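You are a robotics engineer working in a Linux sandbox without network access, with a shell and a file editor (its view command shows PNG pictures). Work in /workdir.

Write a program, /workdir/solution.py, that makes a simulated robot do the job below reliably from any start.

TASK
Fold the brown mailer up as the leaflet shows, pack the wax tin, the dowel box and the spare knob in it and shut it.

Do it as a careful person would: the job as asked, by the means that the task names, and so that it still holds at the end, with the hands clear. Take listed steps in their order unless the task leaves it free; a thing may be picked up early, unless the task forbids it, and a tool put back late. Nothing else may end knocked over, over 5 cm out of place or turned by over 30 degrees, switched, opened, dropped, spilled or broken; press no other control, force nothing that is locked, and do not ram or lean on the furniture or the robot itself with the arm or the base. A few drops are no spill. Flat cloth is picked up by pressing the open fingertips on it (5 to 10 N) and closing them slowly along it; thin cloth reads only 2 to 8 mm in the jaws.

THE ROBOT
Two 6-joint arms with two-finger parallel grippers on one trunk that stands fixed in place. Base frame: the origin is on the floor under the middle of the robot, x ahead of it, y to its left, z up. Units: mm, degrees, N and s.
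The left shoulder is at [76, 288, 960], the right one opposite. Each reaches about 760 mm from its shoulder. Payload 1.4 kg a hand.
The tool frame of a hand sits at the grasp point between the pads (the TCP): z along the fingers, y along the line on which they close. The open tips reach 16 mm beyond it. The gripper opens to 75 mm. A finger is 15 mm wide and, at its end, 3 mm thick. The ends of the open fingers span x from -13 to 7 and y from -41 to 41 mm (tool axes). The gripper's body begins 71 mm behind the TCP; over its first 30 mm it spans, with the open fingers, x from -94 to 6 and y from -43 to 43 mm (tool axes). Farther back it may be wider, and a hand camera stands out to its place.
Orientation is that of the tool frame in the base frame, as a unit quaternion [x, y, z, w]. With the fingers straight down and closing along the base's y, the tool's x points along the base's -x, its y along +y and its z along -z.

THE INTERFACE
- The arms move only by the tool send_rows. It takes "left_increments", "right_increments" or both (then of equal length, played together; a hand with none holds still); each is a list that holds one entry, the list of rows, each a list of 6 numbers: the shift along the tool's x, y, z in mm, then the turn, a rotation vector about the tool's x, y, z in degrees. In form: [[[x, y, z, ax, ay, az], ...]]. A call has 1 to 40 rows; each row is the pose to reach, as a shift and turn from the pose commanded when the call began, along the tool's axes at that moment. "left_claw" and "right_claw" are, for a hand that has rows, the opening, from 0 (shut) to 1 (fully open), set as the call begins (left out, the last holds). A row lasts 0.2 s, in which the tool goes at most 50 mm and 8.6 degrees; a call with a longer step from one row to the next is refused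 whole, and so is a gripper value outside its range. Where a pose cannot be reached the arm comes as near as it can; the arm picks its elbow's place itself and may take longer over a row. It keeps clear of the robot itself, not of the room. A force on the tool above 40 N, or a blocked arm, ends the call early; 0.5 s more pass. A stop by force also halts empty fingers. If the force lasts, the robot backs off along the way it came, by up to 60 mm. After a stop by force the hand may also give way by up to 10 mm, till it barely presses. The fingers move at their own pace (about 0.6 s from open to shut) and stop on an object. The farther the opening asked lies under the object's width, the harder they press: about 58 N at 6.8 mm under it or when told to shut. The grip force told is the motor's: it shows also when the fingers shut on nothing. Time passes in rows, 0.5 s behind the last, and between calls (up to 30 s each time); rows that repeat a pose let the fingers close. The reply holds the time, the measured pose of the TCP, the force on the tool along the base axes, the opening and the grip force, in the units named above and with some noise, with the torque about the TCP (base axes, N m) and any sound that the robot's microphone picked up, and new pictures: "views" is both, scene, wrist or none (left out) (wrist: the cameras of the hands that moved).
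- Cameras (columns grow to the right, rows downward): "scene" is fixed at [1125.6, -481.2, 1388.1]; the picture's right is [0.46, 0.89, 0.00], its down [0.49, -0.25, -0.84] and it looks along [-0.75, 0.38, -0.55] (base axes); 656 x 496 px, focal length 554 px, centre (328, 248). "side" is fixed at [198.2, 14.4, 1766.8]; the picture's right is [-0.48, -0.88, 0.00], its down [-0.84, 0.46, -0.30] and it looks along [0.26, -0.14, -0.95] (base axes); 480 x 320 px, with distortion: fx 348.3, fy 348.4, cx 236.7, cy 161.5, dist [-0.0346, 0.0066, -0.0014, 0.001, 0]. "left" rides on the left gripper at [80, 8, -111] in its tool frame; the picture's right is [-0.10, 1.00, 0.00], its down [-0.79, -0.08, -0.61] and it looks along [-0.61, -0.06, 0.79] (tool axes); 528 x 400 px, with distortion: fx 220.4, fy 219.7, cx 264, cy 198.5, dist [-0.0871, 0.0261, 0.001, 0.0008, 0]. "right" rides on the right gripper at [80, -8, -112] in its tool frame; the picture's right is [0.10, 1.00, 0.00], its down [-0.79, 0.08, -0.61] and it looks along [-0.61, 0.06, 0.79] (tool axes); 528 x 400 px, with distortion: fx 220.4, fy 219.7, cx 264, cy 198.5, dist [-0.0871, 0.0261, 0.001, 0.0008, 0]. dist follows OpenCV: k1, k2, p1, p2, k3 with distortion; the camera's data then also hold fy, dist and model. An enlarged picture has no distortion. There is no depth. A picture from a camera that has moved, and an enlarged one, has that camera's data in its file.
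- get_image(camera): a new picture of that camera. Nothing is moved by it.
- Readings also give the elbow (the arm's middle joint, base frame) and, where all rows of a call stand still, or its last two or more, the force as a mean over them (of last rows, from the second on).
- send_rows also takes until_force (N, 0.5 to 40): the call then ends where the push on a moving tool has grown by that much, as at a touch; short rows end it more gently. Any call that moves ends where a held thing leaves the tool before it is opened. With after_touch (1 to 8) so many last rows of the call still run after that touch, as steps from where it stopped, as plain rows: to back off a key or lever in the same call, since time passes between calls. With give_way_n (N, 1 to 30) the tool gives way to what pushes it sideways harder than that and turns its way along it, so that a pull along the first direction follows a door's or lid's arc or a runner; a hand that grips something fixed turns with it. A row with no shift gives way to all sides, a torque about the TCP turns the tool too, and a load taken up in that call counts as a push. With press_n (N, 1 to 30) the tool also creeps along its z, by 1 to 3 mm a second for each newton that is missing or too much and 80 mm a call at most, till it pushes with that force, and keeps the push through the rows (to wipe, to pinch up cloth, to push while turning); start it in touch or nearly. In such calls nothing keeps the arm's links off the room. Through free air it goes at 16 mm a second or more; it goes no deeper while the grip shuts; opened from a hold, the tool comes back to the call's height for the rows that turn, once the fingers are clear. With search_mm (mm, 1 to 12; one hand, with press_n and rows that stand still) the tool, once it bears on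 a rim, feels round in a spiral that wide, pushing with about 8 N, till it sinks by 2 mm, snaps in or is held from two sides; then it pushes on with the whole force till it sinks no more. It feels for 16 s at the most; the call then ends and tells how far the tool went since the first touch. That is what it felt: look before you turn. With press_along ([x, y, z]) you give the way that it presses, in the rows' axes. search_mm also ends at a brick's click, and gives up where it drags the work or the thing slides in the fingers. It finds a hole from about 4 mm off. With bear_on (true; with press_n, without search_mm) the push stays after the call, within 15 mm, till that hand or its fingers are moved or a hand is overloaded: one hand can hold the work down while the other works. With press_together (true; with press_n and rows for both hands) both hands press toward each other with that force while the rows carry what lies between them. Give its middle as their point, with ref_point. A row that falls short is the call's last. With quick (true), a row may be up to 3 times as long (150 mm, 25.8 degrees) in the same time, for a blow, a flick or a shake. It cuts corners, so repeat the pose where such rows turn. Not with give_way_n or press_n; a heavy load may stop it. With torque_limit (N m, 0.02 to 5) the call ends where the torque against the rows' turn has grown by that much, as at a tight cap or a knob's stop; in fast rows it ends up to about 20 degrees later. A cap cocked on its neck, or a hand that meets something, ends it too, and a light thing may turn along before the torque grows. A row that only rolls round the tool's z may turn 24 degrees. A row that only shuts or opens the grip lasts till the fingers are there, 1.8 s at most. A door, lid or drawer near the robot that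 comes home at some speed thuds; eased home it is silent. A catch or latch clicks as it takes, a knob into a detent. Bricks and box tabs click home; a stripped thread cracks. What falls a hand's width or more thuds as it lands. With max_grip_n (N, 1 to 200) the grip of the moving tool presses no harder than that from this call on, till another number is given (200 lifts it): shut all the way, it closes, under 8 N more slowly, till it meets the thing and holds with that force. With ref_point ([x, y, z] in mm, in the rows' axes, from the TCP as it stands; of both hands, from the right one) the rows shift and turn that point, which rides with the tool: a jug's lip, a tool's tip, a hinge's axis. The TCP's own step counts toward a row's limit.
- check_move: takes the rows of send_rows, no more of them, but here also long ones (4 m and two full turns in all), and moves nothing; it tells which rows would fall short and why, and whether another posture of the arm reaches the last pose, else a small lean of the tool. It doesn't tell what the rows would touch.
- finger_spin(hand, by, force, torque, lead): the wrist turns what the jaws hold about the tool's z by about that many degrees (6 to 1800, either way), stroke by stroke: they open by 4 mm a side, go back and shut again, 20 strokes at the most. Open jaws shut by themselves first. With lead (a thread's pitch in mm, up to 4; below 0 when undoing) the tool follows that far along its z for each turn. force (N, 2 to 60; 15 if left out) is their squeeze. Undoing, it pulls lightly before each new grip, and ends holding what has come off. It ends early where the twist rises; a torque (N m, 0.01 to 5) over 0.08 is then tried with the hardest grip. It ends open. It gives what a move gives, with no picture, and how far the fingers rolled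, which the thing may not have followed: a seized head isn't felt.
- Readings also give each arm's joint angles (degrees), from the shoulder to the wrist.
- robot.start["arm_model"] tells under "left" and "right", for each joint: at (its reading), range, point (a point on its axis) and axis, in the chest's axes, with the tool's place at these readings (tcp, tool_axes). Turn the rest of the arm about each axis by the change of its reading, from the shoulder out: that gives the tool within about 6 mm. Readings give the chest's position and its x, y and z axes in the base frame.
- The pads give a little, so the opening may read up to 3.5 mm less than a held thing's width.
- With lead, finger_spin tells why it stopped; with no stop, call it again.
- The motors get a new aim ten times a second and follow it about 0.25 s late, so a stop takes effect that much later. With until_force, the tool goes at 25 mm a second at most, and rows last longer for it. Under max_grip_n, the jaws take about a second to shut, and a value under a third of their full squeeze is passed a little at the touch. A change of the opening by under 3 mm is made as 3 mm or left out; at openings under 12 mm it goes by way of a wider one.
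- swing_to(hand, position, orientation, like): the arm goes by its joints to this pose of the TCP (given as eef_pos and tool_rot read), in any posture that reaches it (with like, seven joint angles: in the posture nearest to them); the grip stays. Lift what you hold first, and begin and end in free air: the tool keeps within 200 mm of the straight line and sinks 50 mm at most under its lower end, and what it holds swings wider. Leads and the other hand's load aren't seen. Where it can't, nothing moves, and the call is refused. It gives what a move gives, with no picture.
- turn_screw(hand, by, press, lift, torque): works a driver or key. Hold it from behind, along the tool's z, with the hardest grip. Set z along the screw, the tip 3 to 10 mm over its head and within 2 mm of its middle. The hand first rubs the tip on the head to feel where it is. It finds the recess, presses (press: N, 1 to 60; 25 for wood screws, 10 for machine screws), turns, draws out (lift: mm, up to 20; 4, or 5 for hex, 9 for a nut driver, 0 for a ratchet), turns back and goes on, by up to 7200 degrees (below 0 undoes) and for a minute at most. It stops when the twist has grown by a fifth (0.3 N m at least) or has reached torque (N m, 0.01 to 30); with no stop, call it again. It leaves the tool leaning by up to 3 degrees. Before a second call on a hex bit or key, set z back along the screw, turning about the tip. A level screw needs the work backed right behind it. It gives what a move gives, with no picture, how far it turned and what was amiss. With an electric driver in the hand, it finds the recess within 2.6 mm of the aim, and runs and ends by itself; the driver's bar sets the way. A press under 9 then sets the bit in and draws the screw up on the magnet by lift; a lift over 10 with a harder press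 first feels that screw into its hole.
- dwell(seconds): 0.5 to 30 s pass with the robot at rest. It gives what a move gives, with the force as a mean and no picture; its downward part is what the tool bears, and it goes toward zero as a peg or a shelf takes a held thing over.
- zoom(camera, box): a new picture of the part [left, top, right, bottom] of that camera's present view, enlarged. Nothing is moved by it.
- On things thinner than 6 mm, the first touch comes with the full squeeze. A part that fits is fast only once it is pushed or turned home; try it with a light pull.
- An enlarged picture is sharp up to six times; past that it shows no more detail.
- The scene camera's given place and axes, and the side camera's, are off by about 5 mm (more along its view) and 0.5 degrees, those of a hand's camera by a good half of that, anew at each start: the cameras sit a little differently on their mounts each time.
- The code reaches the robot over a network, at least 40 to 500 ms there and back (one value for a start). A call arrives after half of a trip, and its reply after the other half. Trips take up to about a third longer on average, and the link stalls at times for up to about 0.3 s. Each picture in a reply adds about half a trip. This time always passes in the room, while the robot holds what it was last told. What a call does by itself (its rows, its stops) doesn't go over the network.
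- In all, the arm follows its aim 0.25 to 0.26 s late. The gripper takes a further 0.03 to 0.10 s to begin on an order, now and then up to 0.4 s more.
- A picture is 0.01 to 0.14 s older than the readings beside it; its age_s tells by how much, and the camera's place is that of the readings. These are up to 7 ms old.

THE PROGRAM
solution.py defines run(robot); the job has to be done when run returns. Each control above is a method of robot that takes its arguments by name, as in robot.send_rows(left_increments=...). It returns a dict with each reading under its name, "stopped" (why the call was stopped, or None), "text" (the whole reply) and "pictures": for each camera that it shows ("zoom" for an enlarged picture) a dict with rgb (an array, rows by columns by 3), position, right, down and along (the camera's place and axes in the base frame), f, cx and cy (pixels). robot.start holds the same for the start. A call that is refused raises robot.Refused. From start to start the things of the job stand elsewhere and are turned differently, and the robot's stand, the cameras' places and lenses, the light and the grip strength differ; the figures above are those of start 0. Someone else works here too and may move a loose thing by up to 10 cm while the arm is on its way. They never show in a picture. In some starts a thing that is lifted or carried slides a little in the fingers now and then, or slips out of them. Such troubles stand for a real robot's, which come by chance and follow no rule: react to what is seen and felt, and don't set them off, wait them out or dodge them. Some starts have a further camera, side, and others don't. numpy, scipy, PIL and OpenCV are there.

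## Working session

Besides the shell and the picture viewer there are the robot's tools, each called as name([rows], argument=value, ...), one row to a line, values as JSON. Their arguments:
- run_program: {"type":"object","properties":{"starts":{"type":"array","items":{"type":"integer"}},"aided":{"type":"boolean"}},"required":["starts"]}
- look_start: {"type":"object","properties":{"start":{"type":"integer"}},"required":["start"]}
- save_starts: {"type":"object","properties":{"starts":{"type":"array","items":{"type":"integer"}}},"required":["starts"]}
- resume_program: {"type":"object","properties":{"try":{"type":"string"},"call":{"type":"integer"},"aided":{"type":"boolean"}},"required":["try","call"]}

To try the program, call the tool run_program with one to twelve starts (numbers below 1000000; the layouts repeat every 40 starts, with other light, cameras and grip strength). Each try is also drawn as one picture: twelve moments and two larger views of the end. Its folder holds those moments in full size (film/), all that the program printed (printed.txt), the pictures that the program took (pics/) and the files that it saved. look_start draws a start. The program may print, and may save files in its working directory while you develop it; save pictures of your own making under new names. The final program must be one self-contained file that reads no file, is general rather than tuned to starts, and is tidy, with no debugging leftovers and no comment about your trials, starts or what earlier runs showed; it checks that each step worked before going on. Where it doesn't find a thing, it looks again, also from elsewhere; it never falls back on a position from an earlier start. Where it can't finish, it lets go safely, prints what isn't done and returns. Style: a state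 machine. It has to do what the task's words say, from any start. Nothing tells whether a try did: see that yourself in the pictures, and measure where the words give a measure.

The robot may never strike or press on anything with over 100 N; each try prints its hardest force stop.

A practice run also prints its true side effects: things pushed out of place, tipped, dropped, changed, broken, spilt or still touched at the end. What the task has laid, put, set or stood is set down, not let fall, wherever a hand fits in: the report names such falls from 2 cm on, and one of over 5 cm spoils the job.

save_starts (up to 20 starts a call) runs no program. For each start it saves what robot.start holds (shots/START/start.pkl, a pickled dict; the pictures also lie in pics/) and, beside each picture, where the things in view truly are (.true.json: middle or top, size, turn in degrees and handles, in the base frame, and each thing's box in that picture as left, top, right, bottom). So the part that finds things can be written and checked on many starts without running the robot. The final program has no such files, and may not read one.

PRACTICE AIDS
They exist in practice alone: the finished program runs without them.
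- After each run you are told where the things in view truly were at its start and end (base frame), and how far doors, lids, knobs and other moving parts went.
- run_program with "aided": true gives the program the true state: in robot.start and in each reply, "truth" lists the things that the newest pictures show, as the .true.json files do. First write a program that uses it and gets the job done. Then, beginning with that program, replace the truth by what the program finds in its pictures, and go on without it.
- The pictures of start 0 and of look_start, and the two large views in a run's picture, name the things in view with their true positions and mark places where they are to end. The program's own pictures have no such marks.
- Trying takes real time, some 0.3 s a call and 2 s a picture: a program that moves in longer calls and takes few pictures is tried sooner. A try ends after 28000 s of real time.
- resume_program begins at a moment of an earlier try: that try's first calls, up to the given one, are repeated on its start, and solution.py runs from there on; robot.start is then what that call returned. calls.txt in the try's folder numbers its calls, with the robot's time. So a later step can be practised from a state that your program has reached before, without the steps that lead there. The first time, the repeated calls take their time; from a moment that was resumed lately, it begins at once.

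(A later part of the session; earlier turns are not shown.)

```bash
cd /workdir && cat src/40_job.py
```

```text
# ------------------------------------------------------------------ the job

MIDDLE = vec(390, 20, 770)  # of the room in which the mailer is worked on
FOLDING = Place(385, 0, -90)  # where the mailer stands from the ears on, with its front toward the robot
PLEASING = .35  # the least agreement between the mailer and the pictures


class Stuck(Exception):
    """The job cannot go on."""


def lookout(hand, variant=0):
    """From where a hand's camera looks at the mailer."""
    camera, lean, distance = ((118, 28, 465), (152, 24, 440), (97, 34, 410))[variant]
    return viewpoint(MIDDLE, distance, leaning(camera * OUTWARD[hand], lean))


def astray(box, goal, distance, turn):
    return np.linalg.norm(box.origin - goal.origin) > distance or abs(wrap(box.yaw - goal.yaw)) > turn


class Job:
    """The state machine. A state that finds its goal met names the next one; else it works, looks and stays."""

    def __init__(self, robot):
        self.rig = Rig(robot)
        self.eyes, self.mailer = Eyes(self.rig), Mailer()
        self.edge = None  # the x of the table's near edge
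        self.leaflet = np.zeros((0, 3))
        self.fixes = []  # what the pictures of the flat blank tell of the cameras
        self.sights, self.table_sights = [], []  # the newest pictures of the mailer, and of the table
        self.things, self.packed = {}, []  # the things on the table, and the names of those in the mailer
        self.fallen = {}  # where to look for the things that have slipped, which may lie on any side
        self.unsure = {}  # the creases that have been worked on since the last look, and the range of each
        self.taken = None  # the name and the grasp of the thing that is carried, and where it was taken
        self.clicks = Counter()  # how many tabs have been heard to go in on each hand's side
        self.shunned = []  # the spots of the blank at which the last slide failed
        self.tries = Counter()

    def run(self):
        state = self.survey
        try:
            while state:
                try:
                    state = state()
                except (Trouble, self.rig.robot.Refused) as trouble:
                    print(f'In "{state.__name__}": {trouble}.')
                    self.recover()
            print('The mailer is folded, packed and shut.')
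        except Stuck as stuck:
            self.free_hands()
            print(f'Could not {stuck}. Not done: {", ".join(self.undone())}.')

    def undone(self):
        folding = [] if all(map(self.rolled, HANDS)) else ['folding the mailer']
        return folding + [f'packing the {name}' for name in BERTHS if name not in self.packed] + ['shutting the lid']

    def attempt(self, what, tries, creases=()):
        """Counts a try at something. The creases that it moves are given with their lowest, likely and highest angle."""
        self.tries[what] += 1
        if self.tries[what] > tries:
            raise Stuck(what)
        self.unsure.update(creases)
        return self.tries[what]

    # ---- looking

    def glance(self, hands, reach=35):
        """Follows the mailer in new pictures, from these hands as they are and from the fixed cameras."""
        mailer = copy.deepcopy(self.mailer)
        for crease, (_, likely, _) in self.unsure.items():
            mailer[crease] = likely
        points = np.r_[mailer.points(), self.mailer.points()]
        self.sights = [self.eyes.take_close(camera, points) for camera in (*hands, *self.eyes.stands)]
        return self.accept(mailer, reach)

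    def peek(self, hands):
        """A glance in the middle of a step, when the mailer cannot have gone far."""
        box = self.mailer.box
        if not self.glance(hands, 20) or astray(self.mailer.box, box, 25, 12):
            raise Trouble('the mailer is not where it was')

    def accept(self, mailer, reach):
        spans = {crease: (low, high) for crease, (low, _, high) in self.unsure.items()}
        if track(mailer, self.sights, reach, spans) < PLEASING:
            return False
        self.mailer, self.unsure = mailer, {}
        self.note_obstacles()
        return True

    def look(self, reach=35):
        """Takes the hands away and finds the mailer, from elsewhere and on the whole table if need be."""
        self.rig.swing_apart({hand: lookout(hand) for hand in HANDS})
        if self.glance(HANDS, reach):
            return
        for variant in range(3):
            self.rig.swing_apart({hand: lookout(hand, variant) for hand in HANDS})
            self.sights = [self.eyes.take(camera) for camera in (*HANDS, *self.eyes.stands)]
            mailer = copy.deepcopy(self.mailer)
            for crease, angles in self.unsure.items():
                mailer[crease] = angles[(1, 0, 2)[variant]]
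            find_anywhere(mailer, self.sights, SLACK)
            if self.accept(mailer, 30):
                return
        raise Stuck('find the mailer')

    def missing(self):
        return [name for name in BERTHS if name not in self.packed and name not in self.things]

    def look_for_things(self):
        """Finds the things that aren't packed yet, looking from further places until all are seen."""
        for name in self.fallen.keys() & self.missing():
            self.look_for_fallen(name)
        sights = []
        for x, y, lean in ((400, 340, 16), (600, 300, 24), (420, 120, 18), (420, 500, 22)):
            if not self.missing():
                break
            self.rig.swing_apart({hand: viewpoint(vec(x, y * OUTWARD[hand], TABLE), 410, leaning(
                165 * OUTWARD[hand], lean)) for hand in HANDS})
            sights += [self.eyes.take(camera) for camera in (*HANDS, *(() if sights else self.eyes.stands))]
            self.things.update({name: thing for name in self.missing() if (thing := find_thing(name, sights))})
            self.table_sights = sights
        if self.missing():
            raise Stuck(f'find the {self.missing()[0]}')
        self.note_obstacles()

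    def look_for_fallen(self, name):
        """Looks down on where the thing has slipped and then round about, and once more from right above it."""
        for shift in (0, 190 * Y, -190 * Y, 190 * X, -190 * X):
            thing = self.look_down(name, self.fallen[name] + shift)
            if thing:
                self.things[name] = self.look_down(name, thing.origin) or thing
                self.fallen[name] = thing.origin
                break
        else:
            del self.fallen[name]
        self.look()

    def look_down(self, name, at):
        rig, box, hand = self.rig, self.mailer.box, hand_for(at)
        at = vec(*at[:2], TABLE)
        aim = overhead(rig, hand, at)
        if aim is None:
            return None
        rig.park(OTHER[hand])
        rig.swing(hand, aim, OPEN, hold=2)
        packed = [Thing(*box.at(*BERTHS[other])[:2], box.yaw + 90, SIZES[other]) for other in self.packed]
        sight = self.eyes.take_close(hand, at + grid((-110, 110), (-110, 110), [0]))
        return find_fallen(name, sight, at, box, [*self.things.values(), *packed])

    def note_obstacles(self, but=None):
        self.rig.obstacles = np.concatenate(
            [self.mailer.points(), self.leaflet] + [thing.rim() for name, thing in self.things.items() if name != but])

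    # ---- getting out of trouble

    def free_hands(self):
        """Puts a carried thing back, opens the jaws and draws the hands away, the working one first."""
        rig = self.rig
        steps = [self.put_back] if self.taken else []
        steps += [partial(self.release, hand) for hand in sorted(HANDS, key=lambda hand: hand not in rig.busy)]
        for step in steps + [lambda: rig.swing_apart({hand: lookout(hand) for hand in HANDS})]:
            with suppress(Trouble, rig.robot.Refused):
                step()

    def put_back(self):
        rig, (name, grasp, at) = self.rig, self.taken
        try:
            if rig.holds(grasp.hand):
                rig.swing(grasp.hand, over(at, grasp, LOW))
                set_down(rig, at, grasp)
        finally:
            self.fallen[name], self.taken = rig.here(grasp.hand).at, None

    def release(self, hand):
        rig = self.rig
        rig.loads.pop(hand, None)
        rig.goal[hand] = rig.here(hand)
        if rig.goal[hand].at[2] < TABLE + 230:
            rig.grip(hand, min(OPEN, rig.width(hand) + 18), hold=2)
            rig.shift(hand, 25 * Z - 55 * rig.goal[hand].axes[:, 2])

    def recover(self):
        while True:
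            self.attempt('keep the arms from being stopped', 20)
            self.free_hands()
            with suppress(Trouble, self.rig.robot.Refused):
                return self.look(60) if self.edge else None

    # ---- getting ready

    def survey(self):
        """Finds the flat blank with cameras that are not yet calibrated."""
        turn, self.edge = self.attempt('find the blank', 5), None
        if turn == 1:
            sights = [self.eyes.develop(camera, picture) for camera, picture in self.rig.robot.start['pictures'].items()]
        else:
            self.rig.swing_apart({hand: lookout(hand, turn % 3) for hand in HANDS})
            sights = [self.eyes.take(camera) for camera in (*HANDS, *self.eyes.stands)]
        stands = [sight for sight in sights if sight.camera not in HANDS]
        find_anywhere(self.mailer, sights if turn > 2 else stands, ROUGH_SLACK if turn > 2 else STAND_DOUBT[18:])
        fixes = [self.eyes.fix(self.mailer, sight, 9 * (sight.camera in HANDS)) for sight in sights]
        self.leaflet = find_leaflet(sights)
        self.sights = [sight for sight, fix in zip(sights, fixes) if fix]
        self.fixes = [fix for fix in fixes if fix]
        return self.calibrate if len(self.fixes) > 1 else self.survey

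    def calibrate(self):
        """Looks at the blank from many postures of each arm, which tells where the hands truly are."""
        rig, eyes, fixes = self.rig, self.eyes, self.fixes
        self.attempt('calibrate the arms', 3)
        eyes.adjust(self.mailer, fixes)
        self.note_obstacles()

        def add(camera):
            sight = eyes.take(camera)
            fix = eyes.fix(self.mailer, sight, 9 if sum(fix.mount.camera == camera for fix in fixes) < 3 else 3)
            if fix:
                fixes.append(fix)
                self.sights.append(sight)
                eyes.adjust(self.mailer, fixes)

        for hand in HANDS:
            rig.park(OTHER[hand])
            for aim in tour(rig, hand, self.mailer.box.at(*HUB)) + [lookout(hand)]:
                rig.swing(hand, aim, OPEN, hold=2)
                add(hand)
        rig.swing_apart({hand: lookout(hand) for hand in HANDS})
        for camera in (*HANDS, *eyes.stands):
            add(camera)
        good = Counter(fix.mount.camera for fix, miss in zip(fixes, eyes.adjust(self.mailer, fixes)) if miss < 6)
        if min(good[hand] for hand in HANDS) < 12 or sum(good.values()) < .85 * len(fixes):
            return self.survey
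        eyes.stands = [camera for camera in eyes.stands if good[camera]]
        self.edge, self.leaflet = find_edge(self.sights), find_leaflet(self.sights[-12:])
        return self.clear

    def prying_place(self):
        """Where the blank lies while its long walls are raised, with its front away from the robot."""
        return Place(max(410, self.edge + 120), 110, 100)

    def out_of_the_way(self, at, name):
        """By how much a thing at this point clears the room that the blank and the hands need."""
        hubs = [place.at(*HUB) for place in between(self.mailer.box, self.prying_place(), HUB)]
        hubs += [vec(self.edge + 110, hub[1], TABLE) for hub in hubs] + [vec(380, 150, TABLE)]
        return min(cdist([at], hubs).min() - 250 - SIZES[name][1] / 2, abs(at[1]) - 405)

    def clear(self):
        """Sets the three things aside, where the blank does not sweep them and they can be taken later."""
        self.look_for_things()
        for name, thing in self.things.items():
            self.note_obstacles(but=name)
            if self.out_of_the_way(thing.origin, name) < 0 or self.packing_grasp(name, thing)[1] < 12:
                self.attempt(f'set the {name} aside', 5)
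                self.set_aside(name)
                return self.clear
        self.look()
        return self.align

    # ---- moving the things

    def packing_grasp(self, name, thing):
        return best_grasp(self.rig, thing, [lean_inside(BERTHS[name][1])])

    def fetch(self, name, choose):
        """Looks at the thing from close by, and picks it up with the grasp that choose gives for it."""
        rig = self.rig
        self.note_obstacles(but=name)
        thing = self.things.pop(name)
        for _ in range(3):
            grasp, ease = choose(thing)
            if ease < 3:
                raise Trouble(f'no hand gets at the {name}')
            rig.swing(OTHER[grasp.hand], lookout(OTHER[grasp.hand]))
            rig.swing(grasp.hand, before(thing.origin, grasp), OPEN)
            rig.go(grasp.hand, close_view(thing.origin, grasp), hold=2)
            seen = thing if name in self.fallen else find_thing(name, [self.eyes.take(grasp.hand)], thing.origin)
            if seen is None:
                raise Trouble(f'the {name} is not where it was')
            if np.linalg.norm(seen.origin - thing.origin) < 12 and abs(seen.turn_from(thing)) < 10:
                grasp = grasp._replace(camera=grasp.camera + seen.turn_from(thing))
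                self.taken = name, grasp, seen.origin
                pick_up(rig, seen.origin, grasp)
                return grasp, seen
            thing = seen
        raise Trouble(f'the {name} does not stay put')

    def free_spot(self, name, hand):
        """A place on the bare table, out of the way and apart from the other things."""
        others = [thing.origin for thing in self.things.values()] + [vec(0, 0, 0)]
        rim = np.c_[rings(25, 60), np.zeros(24)]

        def merit(at):
            bare = np.max([sample(bare_table(sight), sight.project(at + rim)) for sight in self.table_sights], 0)
            return (min(self.out_of_the_way(at, name), 15) + min(cdist([at], others).min() - 112, 0)
                    - 100 * (bare < .5).mean() - np.linalg.norm(at[:2] - (400, 430 * OUTWARD[hand])) / 15)

        xs = np.arange(max(330, self.edge + 70), 560, 20)
        return max(grid(xs, OUTWARD[hand] * np.arange(415, 500, 15), [TABLE]), key=merit)

    def set_aside(self, name):
        rig = self.rig
        grasp, thing = self.fetch(name, partial(best_grasp, rig, leans=(22, 10, 0, 30, 38, 45, -12, -24), endwise=True))
        spot = self.free_spot(name, grasp.hand)
        turned = lambda camera: Thing(*spot[:2], thing.yaw + camera - grasp.camera, thing.size)

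        def merit(camera):
            later = self.packing_grasp(name, turned(camera))[1] if thing.oblong else np.inf
            return min(ease(rig, spot, grasp._replace(camera=camera)), later) - abs(wrap(camera - grasp.camera)) / 60

        camera = max(np.arange(45, 230, 15) * OUTWARD[grasp.hand], key=merit)
        rig.swing(grasp.hand, over(spot, grasp._replace(camera=camera), LOW))
        set_down(rig, spot, grasp._replace(camera=camera))
        self.taken = None
        if name in self.fallen:
            self.fallen[name] = spot
        else:
            self.things[name] = turned(camera)

    # ---- folding

    def align(self):
        """Slides and turns the flat blank to where its front wall can be lifted."""
        goal = self.prying_place()
        if not astray(self.mailer.box, goal, 25, 7):
            return self.raise_front
        self.attempt('turn the blank', 20)
        spots, self.shunned = [spot for spot in SPOTS if spot not in self.shunned], []
        places, touches = plan_drag(self.rig, self.mailer.box, goal, self.edge, spots)
        self.shunned = [spot for spot, _ in touches.values()]
        drag(self.rig, places, touches)
        self.mailer.box, self.shunned = places[-1], []
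        self.look(70)
        return self.align

    def raise_front(self):
        """Gives the flat front wall its first bend, and then folds it up."""
        box, front = self.mailer.box, self.mailer[FRONT]
        if front > 45:
            return self.raise_back
        if astray(box, self.prying_place(), 85, 18) or box.at(*HUB)[0] < self.edge + 25:
            return self.align
        if front < 14:
            turn = self.attempt('lift the front wall', 14, {FRONT: (0, 12, 50)})
            pry_front(self.rig, LEFT, box, 14 if turn % 2 else 17)
        else:
            self.attempt('raise the front wall', 8, {FRONT: (0, 62 if front > 22 else 28, 100)})
            push_front_up(self.rig, LEFT, box)
        self.look()
        return self.raise_front

    def raise_back(self):
        """Folds the back wall and, in the same grip, turns the mailer most of the way round."""
        if self.mailer[BACK] > 45:
            return self.turn
        rig, box = self.rig, self.mailer.box
        self.attempt('raise the back wall', 3, {FRONT: (10, 42, 100), BACK: (0, 75, 100)})
        depth = take_front(rig, LEFT, box, TIP_X, self.mailer[FRONT])
        self.mailer.box = box = carry(rig, LEFT, box, Place(max(420, self.edge + 120), 110, 100))
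        fold_back(rig, LEFT, box, depth)
        self.mailer.box = carry(rig, LEFT, box, Place(max(365, self.edge + 70), 170, -105))
        let_go(rig, LEFT, OPEN)
        self.look()
        return self.raise_back

    def turn(self):
        """Brings the mailer to the middle, with its front toward the robot."""
        if not astray(self.mailer.box, FOLDING, 25, 8):
            return self.square_front
        self.bring_back()
        return self.turn

    def bring_back(self, to=FOLDING):
        box, front = self.mailer.box, self.mailer[FRONT]
        self.attempt('bring the mailer to the middle', 9, {FRONT: (front - 25, front, 100)})
        hand = LEFT if box.origin[1] > -30 else RIGHT
        take_front(self.rig, hand, box, side_of(box, hand) * PRY_X, front)
        self.mailer.box = carry(self.rig, hand, box, to)
        let_go(self.rig, hand, OPEN)
        self.look()

    def square_front(self):
        if self.mailer[FRONT] > 82:
            return self.ears
        box = self.mailer.box
        self.attempt('fold the front wall upright', 3, {FRONT: (20, 88, 110)})
        pin_side(self.rig, RIGHT, box)
        crease_front(self.rig, LEFT, box, self.mailer[FRONT])
        lift_off(self.rig, RIGHT)
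        self.look()
        return self.square_front

    def ears(self):
        rig, box = self.rig, self.mailer.box
        for hand in HANDS:
            side = side_of(box, hand)
            ears = [(end, (ear, side)) for end, ear in ((1, BACK_EAR), (-1, FRONT_EAR)) if self.mailer[ear, side] < 80]
            if ears:
                self.attempt(f'fold the {hand} ears', 3,
                             {FRONT: (60, 88, 100), **{ear: (-20, 91, 130) for _, ear in ears}})
                depth = hold_front(rig, OTHER[hand], box, self.mailer[FRONT])
                rig.go(OTHER[hand], holding(box, OTHER[hand], depth, 80))
                for end, _ in ears:
                    fold_ear(rig, hand, box, end, self.mailer[BACK] if end > 0 else 80)
                rig.go(OTHER[hand], holding(box, OTHER[hand], depth, 91))
                let_go(rig, OTHER[hand], 40)
                self.look()
                return self.ears
        return self.sides

    def clamp_ears(self, hand):
        """Has the other hand clamp its ears while this one keeps the back wall upright, as the roll needs it."""
        rig, box, helper = self.rig, self.mailer.box, OTHER[hand]
        flat = self.mailer[OUTER, side_of(box, hand)] < 30
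        self.attempt('hold the back wall upright', 8, {BACK: (68, 88.5, 95)})
        if flat:
            hold_back_upright(rig, hand, box, self.mailer[BACK])
        else:
            take_tuck(rig, hand, box, self.tilt(), -1)
        rig.swing(helper, on_side(box, helper), 44, hold=2)
        self.peek([helper])
        box = self.mailer.box
        hold_side(rig, helper, box)
        self.unsure[BACK] = (76, 88.5, 95)
        if flat:
            let_go(rig, hand, 40)
        else:
            leave_tuck(rig, hand, box)
        rig.swing(hand, lookout(hand), hold=2)
        self.peek([hand])
        if not -4 < self.tilt() < 1.3:
            raise Trouble('the back wall is not held upright')

    def rolled(self, hand):
        """Whether the side wall stands by itself and its tabs were heard to go in, or it has withstood three tries."""
        return self.mailer[OUTER, side_of(self.mailer.box, hand)] > 82 and (
            self.clicks[hand] > 0 or self.tries[f'roll the {hand} side wall in'] > 2)

    def sides(self):
        """Rolls the side walls in, till their tabs have clicked and they stand by themselves."""
        rig, box = self.rig, self.mailer.box
        for hand in (RIGHT, LEFT):
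            side, what = side_of(box, hand), f'roll the {hand} side wall in'
            if self.rolled(hand):
                self.mailer[TOP, side], self.mailer[INNER, side] = 87, 92
                continue
            if self.rolled(OTHER[hand]):
                hold_side(rig, OTHER[hand], box)
            else:
                self.clamp_ears(hand)
            self.attempt(what, 5, {(OUTER, side): (0, 89.5, 95), (INNER, side): (-90, 92, 100),
                                   FRONT: (75, 89, 93), BACK: (65, 88, 93)})
            clicks = rig.clicks
            try:
                (raise_side if self.mailer[OUTER, side] < 30 else raise_side_again)(rig, hand, self.mailer.box)
                self.mailer[TOP, side] = 87
                latch_side(rig, hand, self.mailer.box)
                let_go(rig, OTHER[hand])
            finally:
                self.clicks[hand] += rig.clicks - clicks
            self.look()
            return self.sides
        return self.pack

    # ---- packing and shutting

    def pack(self):
        """Puts the things in one by one. One that has slipped on its way may lie in the mailer or against it."""
        name = next((name for name in BERTHS if name not in self.packed), None)
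        if name is None:
            return self.wings
        self.look_for_things()
        self.attempt(f'pack the {name}', 14)
        self.note_obstacles(but=name)
        box, thing = self.mailer.box, self.things[name]
        if beyond_walls(box, thing) < 0:
            self.stow(name)
        elif beyond_walls(box, thing) < 55:
            del self.things[name]
            self.bring_back(Place(*FOLDING.at(-75 * np.sign(box.local(thing.origin)[0]), 0)[:2], FOLDING.yaw))
        elif beyond_walls(FOLDING, thing) < 55 or self.packing_grasp(name, thing)[1] < 6:
            self.set_aside(name)
        elif astray(box, FOLDING, 35, 12):
            self.bring_back()
        else:
            self.put_in(name)
        return self.pack

    def put_in(self, name):
        """Carries the thing low till it is beside the mailer, and then over the wall to its berth."""
        rig, (x, y) = self.rig, BERTHS[name]
        grasp, _ = self.fetch(name, partial(self.packing_grasp, name))
        box, hand = self.mailer.box, grasp.hand
        side = side_of(box, hand)
        rig.swing(hand, over(box.at(side * 200, y), grasp._replace(camera=box.yaw - 90), LOW))
        self.peek([OTHER[hand]])
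        box = self.mailer.box
        grasp = grasp._replace(camera=box.yaw - 90)
        set_down(rig, box.at(x, y, 1.6), grasp, [over(box.at(side * 160, y), grasp, OVER_WALLS)])
        self.taken = None
        self.look()
        box = self.mailer.box
        thing = find_thing(name, self.sights, box.at(x, y), 60)
        if thing and beyond_walls(box, thing) < -10:
            self.packed.append(name)
        else:
            self.fallen[name] = box.at(x, y)

    def stow(self, name):
        """Brings a thing that has fallen into the mailer to its berth, clear of the flaps and the other things."""
        box, thing = self.mailer.box, self.things.pop(name)
        turn, self.fallen[name] = self.attempt(f'stow the {name}', 6), box.at(*BERTHS[name])
        if turn < 4 and np.linalg.norm(thing.origin - self.fallen[name]) > 17:
            slide_inside(self.rig, box, thing, BERTHS[name])
        else:
            if turn < 6:
                reseat(self.rig, box, thing, BERTHS[name])
            self.packed.append(name)
        self.look()

    def tilt(self):
        """How far the lid is on its way from upright to shut."""
        return self.mailer[BACK] + self.mailer[LID] - 90

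    def wings(self):
        rig, box = self.rig, self.mailer.box
        if astray(box, FOLDING, 25, 6):
            self.bring_back()
            return self.wings
        for hand in (RIGHT, LEFT):
            wing = WING, side_of(box, hand)
            if self.mailer[wing] < 88:
                self.attempt(f'fold the {hand} wing', 3, {LID: (-25, 0, 25), wing: (0, 95, 130)})
                take_tuck(rig, OTHER[hand], box, self.tilt())
                fold_wing(rig, hand, box)
                leave_tuck(rig, OTHER[hand], box)
                self.look()
                return self.wings
        return self.tuck

    def tuck(self):
        if self.mailer[TUCK] > 50:
            return self.shut
        box = self.mailer.box
        self.attempt('fold the tuck flap', 3, {LID: (-35, -5, 25), TUCK: (-10, 66, 110)})
        take_tuck(self.rig, RIGHT, box, self.tilt())
        crease_tuck(self.rig, RIGHT, box)
        self.look()
        return self.tuck

    def shut(self):
        if self.tilt() > 85 and self.mailer[TUCK] > 80:
            return None
        if self.tilt() < 20 and astray(self.mailer.box, FOLDING, 22, 8):
            self.bring_back()
            return self.shut
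        self.attempt('shut the lid', 4, {LID: (-20, 90, 92), TUCK: (40, 89, 125)})
        tuck_in(self.rig, RIGHT, self.mailer.box, self.tilt(), self.mailer[TUCK])
        self.look()
        return self.shut


def run(robot):
    Job(robot).run()
```

```bash
cd /workdir && cat src/10_rig.py
```

```text
"""Folds a roll-end mailer from its flat blank, packs three things in it and shuts it.

Lengths are in mm, angles in degrees and forces in N. The mailer's own frame has its
origin under the middle of the base, y toward the lid and z up.
"""
import copy
import re
from collections import Counter, namedtuple
from contextlib import suppress
from functools import partial

import cv2
import numpy as np
from scipy.linalg import block_diag
from scipy.ndimage import minimum_filter
from scipy.spatial.distance import cdist
from scipy.spatial.transform import Rotation

X, Y, Z = np.eye(3)
RAD = np.pi / 180
LEFT, RIGHT = HANDS = ('left', 'right')
OTHER = {LEFT: RIGHT, RIGHT: LEFT}
OUTWARD = {LEFT: 1, RIGHT: -1}
TABLE = 740.  # the height of the table's top


class Trouble(Exception):
    """A step did not come out as it should."""


# ------------------------------------------------------------------ geometry

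def vec(*parts):
    return np.array(parts, float)


def unit(v):
    return np.asarray(v, float) / np.linalg.norm(v)


def sin(degrees):
    return np.sin(degrees * RAD)


def cos(degrees):
    return np.cos(degrees * RAD)


def wrap(degrees):
    return (degrees + 180) % 360 - 180


def skew(v):
    return np.array([[0, -v[2], v[1]], [v[2], 0, -v[0]], [-v[1], v[0], 0]], float)


def spin(rotation_vector):
    """The matrix of a rotation vector given in degrees."""
    return cv2.Rodrigues(np.asarray(rotation_vector, float) * RAD)[0]


def turn_of(matrix):
    return Rotation.from_matrix(matrix).as_rotvec(degrees=True)


def upright(camera):
    """The hand with its fingers down and its camera toward that bearing."""
    return spin(camera * Z) @ np.diag([1., -1, -1])


def blend(a, b, share):
    return a[0] + (b[0] - a[0]) * share, a[1] @ spin(turn_of(a[1].T @ b[1]) * share)


class Place:
    """A frame that lies on the table."""

    def __init__(self, x, y, yaw):
        self.origin, self.yaw, self.axes = vec(x, y, TABLE), yaw, spin(yaw * Z)

    def at(self, x, y, z=0.):
        return self.origin + self.axes @ vec(x, y, z)

    def along(self, x, y, z=0.):
        return self.axes @ vec(x, y, z)

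    def local(self, points):
        return (points - self.origin) @ self.axes

    def hand(self, lean_x, lean_y, camera):
        """A hand that leans toward x, then toward y, with its camera toward that bearing."""
        return self.axes @ spin(-lean_y * X) @ spin(lean_x * Y) @ upright(camera)


# ------------------------------------------------------------------ the arms

TIP = vec(0, 0, 16)
OPEN = 75.
JOINTS = [0, 1, 3, 4, 5, 6]
STIFFNESS = vec(450, 400, 400, 11, 11, 11)  # N m per radian
BEAM = vec(-200, -435, 800), vec(165, 435, 860)  # the corners of the beam that bears the arms
SHOULDER = 60  # the radius of a ball that holds it
FINGER_BALLS = np.array([(0, 2, 9, 8), (-12, 4, -14, 15), (-30, 6, -38, 21)])  # x, y, z and radius
HAND_BALLS = np.array([(-20, 20, -76, 32), (-20, -20, -76, 32), (-68, 20, -76, 32), (-68, -20, -76, 32),
                       (-44, 0, -125, 32), (-44, 0, -170, 34), (35, 0, -122, 12), (88, 0, -119, 24)])

# Where a point of the hand is to be, and the force that the hand is to meet there.
Aim = namedtuple('Aim', 'at axes force point', defaults=(np.zeros(3), TIP))


class Arm:
    """One arm's kinematics, and how far the real arm lies from what its motors read."""

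    def __init__(self, model, chest):
        self.home = vec(*model['at'])[JOINTS] * RAD
        self.limits = np.array(model['range'])[JOINTS] * RAD
        self.limits[2, 0] = 30 * RAD  # a straighter elbow spoils the reading of force
        self.pivots = np.array(model['point'])[JOINTS] + chest
        self.shafts = np.array([unit(model['axis'][k]) for k in JOINTS])
        self.skews = [skew(shaft) for shaft in self.shafts]
        self.tcp = vec(*model['tcp']) + chest
        self.tool = Rotation.from_matrix(np.array(model['tool_axes']).T).as_matrix()
        self.errors = np.zeros(24)  # joint zeros, arm mount, sag by joint, camera mount; six of each

    def forward(self, q):
        axes, shift = np.eye(3), np.zeros(3)
        pivots, shafts = np.zeros((2, 6, 3))
        for k, (angle, cross) in enumerate(zip(q - self.home, self.skews)):
            pivots[k], shafts[k] = axes @ self.pivots[k] + shift, axes @ self.shafts[k]
            axes = axes + axes @ (np.sin(angle) * cross + (1 - np.cos(angle)) * cross @ cross)
            shift = pivots[k] - axes @ self.pivots[k]
        tcp = axes @ self.tcp + shift
        return tcp, axes @ self.tool, np.vstack([np.cross(shafts, tcp - pivots).T, shafts.T]), pivots

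    def inverse(self, tcp, axes, q=None):
        """The joint angles for a pose, or the nearest to it, and whether they reach it."""
        if q is None:
            wrist = tcp + axes @ vec(-44, 0, -166) - self.pivots[0]
            bearing = np.arctan2(wrist[1], wrist[0]) / RAD
            roll = wrap(np.arctan2(axes[1, 0], axes[0, 0]) / RAD - bearing - 180)
            q = vec(bearing * self.shafts[0, 2], 30, 90, 55, 90, roll * self.shafts[5, 2]) * RAD
        for _ in range(40):
            now, now_axes, jacobian, _ = self.forward(q)
            miss = np.r_[tcp - now, 200 * RAD * turn_of(axes @ now_axes.T)]
            if np.abs(miss).max() < .02:
                return q, True
            jacobian[3:] *= 200
            change = np.linalg.solve(jacobian.T @ jacobian + 4 * np.eye(6), jacobian.T @ miss)
            q = q + change * min(1, .5 / np.abs(change).max())
        return q, False

    def margin(self, q):
        """The degrees that are left to the nearest limit of a joint."""
        return min((q - self.limits[:, 0]).min(), (self.limits[:, 1] - q).min()) / RAD

    def balls(self, q, width):
        """The middles and radii of balls that hold the fingers, the hand, the wrist and the forearm."""
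        (tcp, axes), (_, _, jacobian, pivots) = self.true_pose(q), self.forward(q)
        finger = FINGER_BALLS + (0, width / 2, 0, 0)
        hand = np.r_[finger, finger * (1, -1, 1, 1), HAND_BALLS]
        motor = tcp + axes @ vec(-44, 0, -166) + 72 * jacobian[3:, 4]
        forearm = np.linspace(pivots[3], pivots[2], 5)
        return np.r_[tcp + hand[:, :3] @ axes.T, [motor], forearm], np.r_[hand[:, 3], [40] * 6]

    def sensitivity(self, q):
        """How the TCP shifts and turns with each of the arm's own errors."""
        tcp, axes, jacobian, pivots = self.forward(q)
        joints = np.vstack([jacobian[:3] * RAD, jacobian[3:]])
        mount = np.eye(6)
        mount[:3, 3:] = -skew(tcp - self.pivots[0]) * RAD
        weight = tcp + axes @ vec(-30, 0, -110)
        load = (jacobian[3:].T * np.cross(weight - pivots, -Z)).sum(1) / 100
        return np.hstack([joints, mount, joints * load])

    def error(self, q):
        error = self.sensitivity(q) @ self.errors[:18]
        return error[:3], spin(error[3:])

    def posture(self, tcp, axes, q=None):
        """What the motors read when the hand truly has this pose, and their margin."""
        shift, twist = self.error(self.inverse(tcp, axes, q)[0])
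        q, reached = self.inverse(tcp - shift, twist.T @ axes, q)
        return q, self.margin(q) if reached else -99.

    def true_pose(self, q):
        (tcp, axes, _, _), (shift, twist) = self.forward(q), self.error(q)
        return tcp + shift, twist @ axes

    def command(self, tcp, axes, force, moment, q):
        """The pose to ask for, so that the hand truly comes to this one against that load."""
        q, margin = self.posture(tcp, axes, q)
        if margin < 0:
            raise Trouble(f'a hand cannot reach {tcp.round()}')
        give = self.forward(q)[2].T @ np.r_[force, moment] / 1000 / STIFFNESS
        return *self.forward(q - give)[:2], q


class Rig:
    """The robot, moved and read in true poses."""

    def __init__(self, robot):
        self.robot, self.reading = robot, robot.start
        chest = vec(*robot.start['chest position'])
        self.arms = {hand: Arm(robot.start['arm_model'][hand], chest) for hand in HANDS}
        self.sent, self.goal = {}, {}
        self.adrift = set()  # the hands whose commanded pose is only known roughly
        self.loads = {}  # the width of the thing that a hand carries
        self.obstacles = np.zeros((0, 3))  # points of what stands on the table
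        self.clicks = 0  # how many have been heard
        self.busy = HANDS  # the hands that moved last
        for hand in HANDS:
            self.settle(hand)

    def call(self, control, **arguments):
        reply = getattr(self.robot, control)(**arguments)
        if 'left_eef_pos' in reply:
            self.reading = reply
        self.clicks += ''.join(re.findall('heard:.*', reply['text'])).count('click')
        return reply

    def joints(self, hand):
        return vec(*self.reading[hand + '_joint angles'])[JOINTS] * RAD

    def width(self, hand):
        return self.reading[hand + '_gripper_width']

    def holds(self, hand):
        return hand in self.loads and self.width(hand) > self.loads[hand] - 8

    def read_pose(self, hand, reading=None):
        reading = reading or self.reading
        return vec(*reading[hand + '_eef_pos']), Rotation.from_quat(reading[hand + '_tool_rot']).as_matrix()

    def pose(self, hand):
        tcp, axes = self.read_pose(hand)
        shift, twist = self.arms[hand].error(self.joints(hand))
        return tcp + shift, twist @ axes

    def here(self, hand, point=TIP):
        tcp, axes = self.pose(hand)
        return Aim(tcp + axes @ point, axes, point=point)

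    def settle(self, hand):
        """Takes the measured pose as the commanded one, as the robot does after a stop."""
        self.sent[hand], self.goal[hand] = self.read_pose(hand), self.here(hand)
        self.adrift.add(hand)

    def postures(self, hand, aims, q=None):
        """The joint angles for each of these aims, and the least margin to a joint's limit."""
        postures, least = [], 180
        for aim in aims:
            q, margin = self.arms[hand].posture(aim.at - aim.axes @ aim.point, aim.axes, q)
            postures.append(q)
            least = min(least, margin)
        return postures, least

    def reaches(self, hand, aims):
        return self.postures(hand, aims)[1]

    def room(self, hand, q, width, obstacles):
        """For each of the arm's balls, how far it is from the beam, from its shoulder and from these points."""
        middles, radii = self.arms[hand].balls(q, width)
        room = np.minimum(np.linalg.norm(middles - np.clip(middles, *BEAM), axis=1),
                          np.linalg.norm(middles - self.arms[hand].pivots[1], axis=1) - SHOULDER)
        if len(obstacles):
            room = np.minimum(room, cdist(middles, obstacles).min(1))
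        return room - radii

    def line(self, hand, start, end):
        """Aims on the way that the joints take most simply, straightened where the arm can follow."""
        (first,), _ = self.postures(hand, [start])
        (last,), _ = self.postures(hand, [end])
        count = 2 + int(max(np.linalg.norm(end.at - start.at) / 40, np.abs(last - first).max() / RAD / 12))
        shares = np.linspace(0, 1, count)[1:-1]
        poses = [self.arms[hand].true_pose(first + (last - first) * share) for share in shares]
        curved = [Aim(tcp + axes @ end.point, axes, point=end.point) for tcp, axes in poses]
        straight = [aim._replace(at=start.at + (end.at - start.at) * share) for aim, share in zip(curved, shares)]
        return (straight if self.reaches(hand, straight) > 3 else curved) + [end]

    def route(self, hand, end, width, company=True):
        """The shortest of a few ways to the aim that keeps clear of things, or else the clearest."""
        start, other = self.here(hand, end.point), OTHER[hand]
        width = max(self.width(hand), width or 0)
        middles, radii = self.arms[other].balls(self.joints(other), self.width(other))

        def room(aims):
            postures, margin = self.postures(hand, aims, self.joints(hand) if aims[0] is start else None)
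            least = np.inf if margin > 1 else -1000
            for q in postures:
                own, sizes = self.arms[hand].balls(q, width)
                apart = (cdist(own, middles) - radii - sizes[:, None]).min() if company else np.inf
                least = min(least, self.room(hand, q, width, self.obstacles).min(), apart,
                            (own[:, 2] - sizes).min() - TABLE)
            return least

        def gates(aim):
            shifts = -80 * aim.axes[:, 2], 130 * Z, vec(0, 140 * OUTWARD[hand], 50)
            return [[]] + [[aim._replace(at=aim.at + by)] for by in shifts]

        enough, best = min(22, room([start]), room([end])) - 2, (-np.inf, None)
        choices = [[start, *first, *second, end] for first in gates(start) for second in gates(end)]
        for stops in sorted(choices, key=lambda stops: sum(
                40 + np.linalg.norm(a.at - b.at) for a, b in zip(stops, stops[1:]))):
            way = [aim for a, b in zip(stops, stops[1:]) for aim in self.line(hand, a, b)]
            best = max(best, (room([start] + way), way), key=lambda pair: pair[0])
            if best[0] > enough:
                break
        return best[1]

    def swing(self, hand, aim, width=None, hold=0):
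        """Goes to the aim through free air."""
        self.go(hand, *self.route(hand, aim, width), width=width, step=45, turn=8.2, hold=hold)

    def swing_apart(self, aims):
        """Takes the hands, opened, to aims on their own sides."""
        ways = {hand: self.route(hand, aim, None, len(aims) == 1) for hand, aim in aims.items()}
        self.move(ways, step=45, turn=8.2)
        self.move({hand: [aim] for hand, aim in aims.items()}, dict.fromkeys(aims, OPEN), hold=1, max_grip_n=200)
        for hand in self.adrift & set(aims):
            tcp, axes = self.sent[hand]
            self.call('swing_to', hand=hand, position=tcp.tolist(), like=list(self.reading[hand + '_joint angles']),
                      orientation=Rotation.from_matrix(axes).as_quat().tolist())
            self.adrift.discard(hand)

    def move(self, ways, widths={}, step=30, turn=6, hold=0, **options):
        """Leads each hand through its aims, both in step, and sets the jaws as it begins."""
        legs = max(map(len, ways.values()))
        ways = {hand: [self.goal[hand]] + way + way[-1:] * (legs - len(way)) for hand, way in ways.items()}
        q = {hand: self.joints(hand) for hand in ways}
        rows = []
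        for leg in range(legs):
            ends, count = {}, 1
            for hand, way in ways.items():
                a, b = way[leg:leg + 2]
                start = a.at + a.axes @ (b.point - a.point)
                ends[hand] = (start, a.axes), (b.at, b.axes)
                count = max(count, np.linalg.norm(b.at - start) / step, np.linalg.norm(b.force - a.force) / 7,
                            np.linalg.norm(turn_of(a.axes.T @ b.axes)) / turn)
            for share in np.linspace(0, 1, int(np.ceil(count)) + 1)[1:]:
                rows.append({})
                for hand, way in ways.items():
                    a, b = way[leg:leg + 2]
                    at, axes = blend(*ends[hand], share)
                    force, lever = a.force + (b.force - a.force) * share, axes @ b.point
                    *rows[-1][hand], q[hand] = self.arms[hand].command(
                        at - lever, axes, force, np.cross(lever, force), q[hand])
        self.goal.update({hand: way[-1] for hand, way in ways.items()})
        options.update({hand + '_claw': float(np.clip(width / OPEN, 0, 1)) for hand, width in widths.items()})
        self.play(rows + rows[-1:] * hold, options)

    def subdivide(self, rows):
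        """The rows with as many more between them as the limit on a step asks for."""
        fine = [self.sent]
        for row in rows:
            last = fine[-1]
            count = max(max(np.linalg.norm(pose[0] - last[hand][0]) / 48,
                            np.linalg.norm(turn_of(last[hand][1].T @ pose[1])) / 8.3) for hand, pose in row.items())
            fine += [{hand: blend(last[hand], pose, share) for hand, pose in row.items()}
                     for share in np.linspace(0, 1, int(count) + 2)[1:]]
        return fine[1:]

    def play(self, rows, options):
        """Sends the rows. Card that slides out of loose jaws is no reason to give up."""
        hands = self.busy = list(rows[0])
        while rows:
            rows = self.subdivide(rows)
            part, rows = rows[:40], rows[40:]
            for hand in hands:
                tcp, axes = self.sent[hand]
                options[hand + '_increments'] = [[np.r_[(row[hand][0] - tcp) @ axes,
                                                        turn_of(axes.T @ row[hand][1])].tolist() for row in part]]
            reply = self.call('send_rows', **options)
            self.sent.update(part[-1])
            slid = re.search(r'row (\d+).*left the tool', reply['stopped'] or '')
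            if slid and not self.loads:
                self.sent.update({hand: self.read_pose(hand) for hand in HANDS})
                self.adrift.update(HANDS)
                rows = part[max(0, int(slid[1]) - 1):] + rows
            elif reply['stopped'] or re.search('out of reach|passed its limit', reply['text']):
                if slid:
                    self.loads.clear()
                for hand in HANDS:
                    self.settle(hand)
                raise Trouble(f'a move was stopped ({reply["stopped"] or "out of reach"})')

    def go(self, hand, *aims, width=None, **options):
        self.move({hand: list(aims) or [self.goal[hand]]}, {} if width is None else {hand: width}, **options)

    def go_on(self, hand, aims):
        """Follows the aims from that on which is nearest to the hand."""
        self.go(hand, *aims[np.argmin(cdist([self.here(hand).at], [aim.at for aim in aims])):])

    def insist(self, hand, way):
        """Adds to the push along that way what the hand lacks to get to its aim, and tells how much that is."""
        aim = self.goal[hand]
        levers = self.arms[hand].forward(self.joints(hand))[2].T @ np.r_[way, np.cross(aim.axes @ aim.point, way)]
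        lag = (aim.at - self.here(hand, aim.point).at) @ way
        more = np.clip(1000 * lag / (levers ** 2 / STIFFNESS).sum(), -4, 4)
        self.go(hand, aim._replace(force=aim.force - more * way), hold=1)
        return more

    def grip(self, hand, width, force=200, hold=3):
        self.go(hand, width=width, hold=hold, max_grip_n=force)

    def dwell(self, seconds):
        self.call('dwell', seconds=seconds)

    def shift(self, hand, by, **options):
        self.go(hand, self.goal[hand]._replace(at=self.goal[hand].at + by, force=np.zeros(3)), **options)

    def park(self, hand):
        self.swing(hand, Aim(vec(260, 470 * OUTWARD[hand], 930), upright(180)))
```

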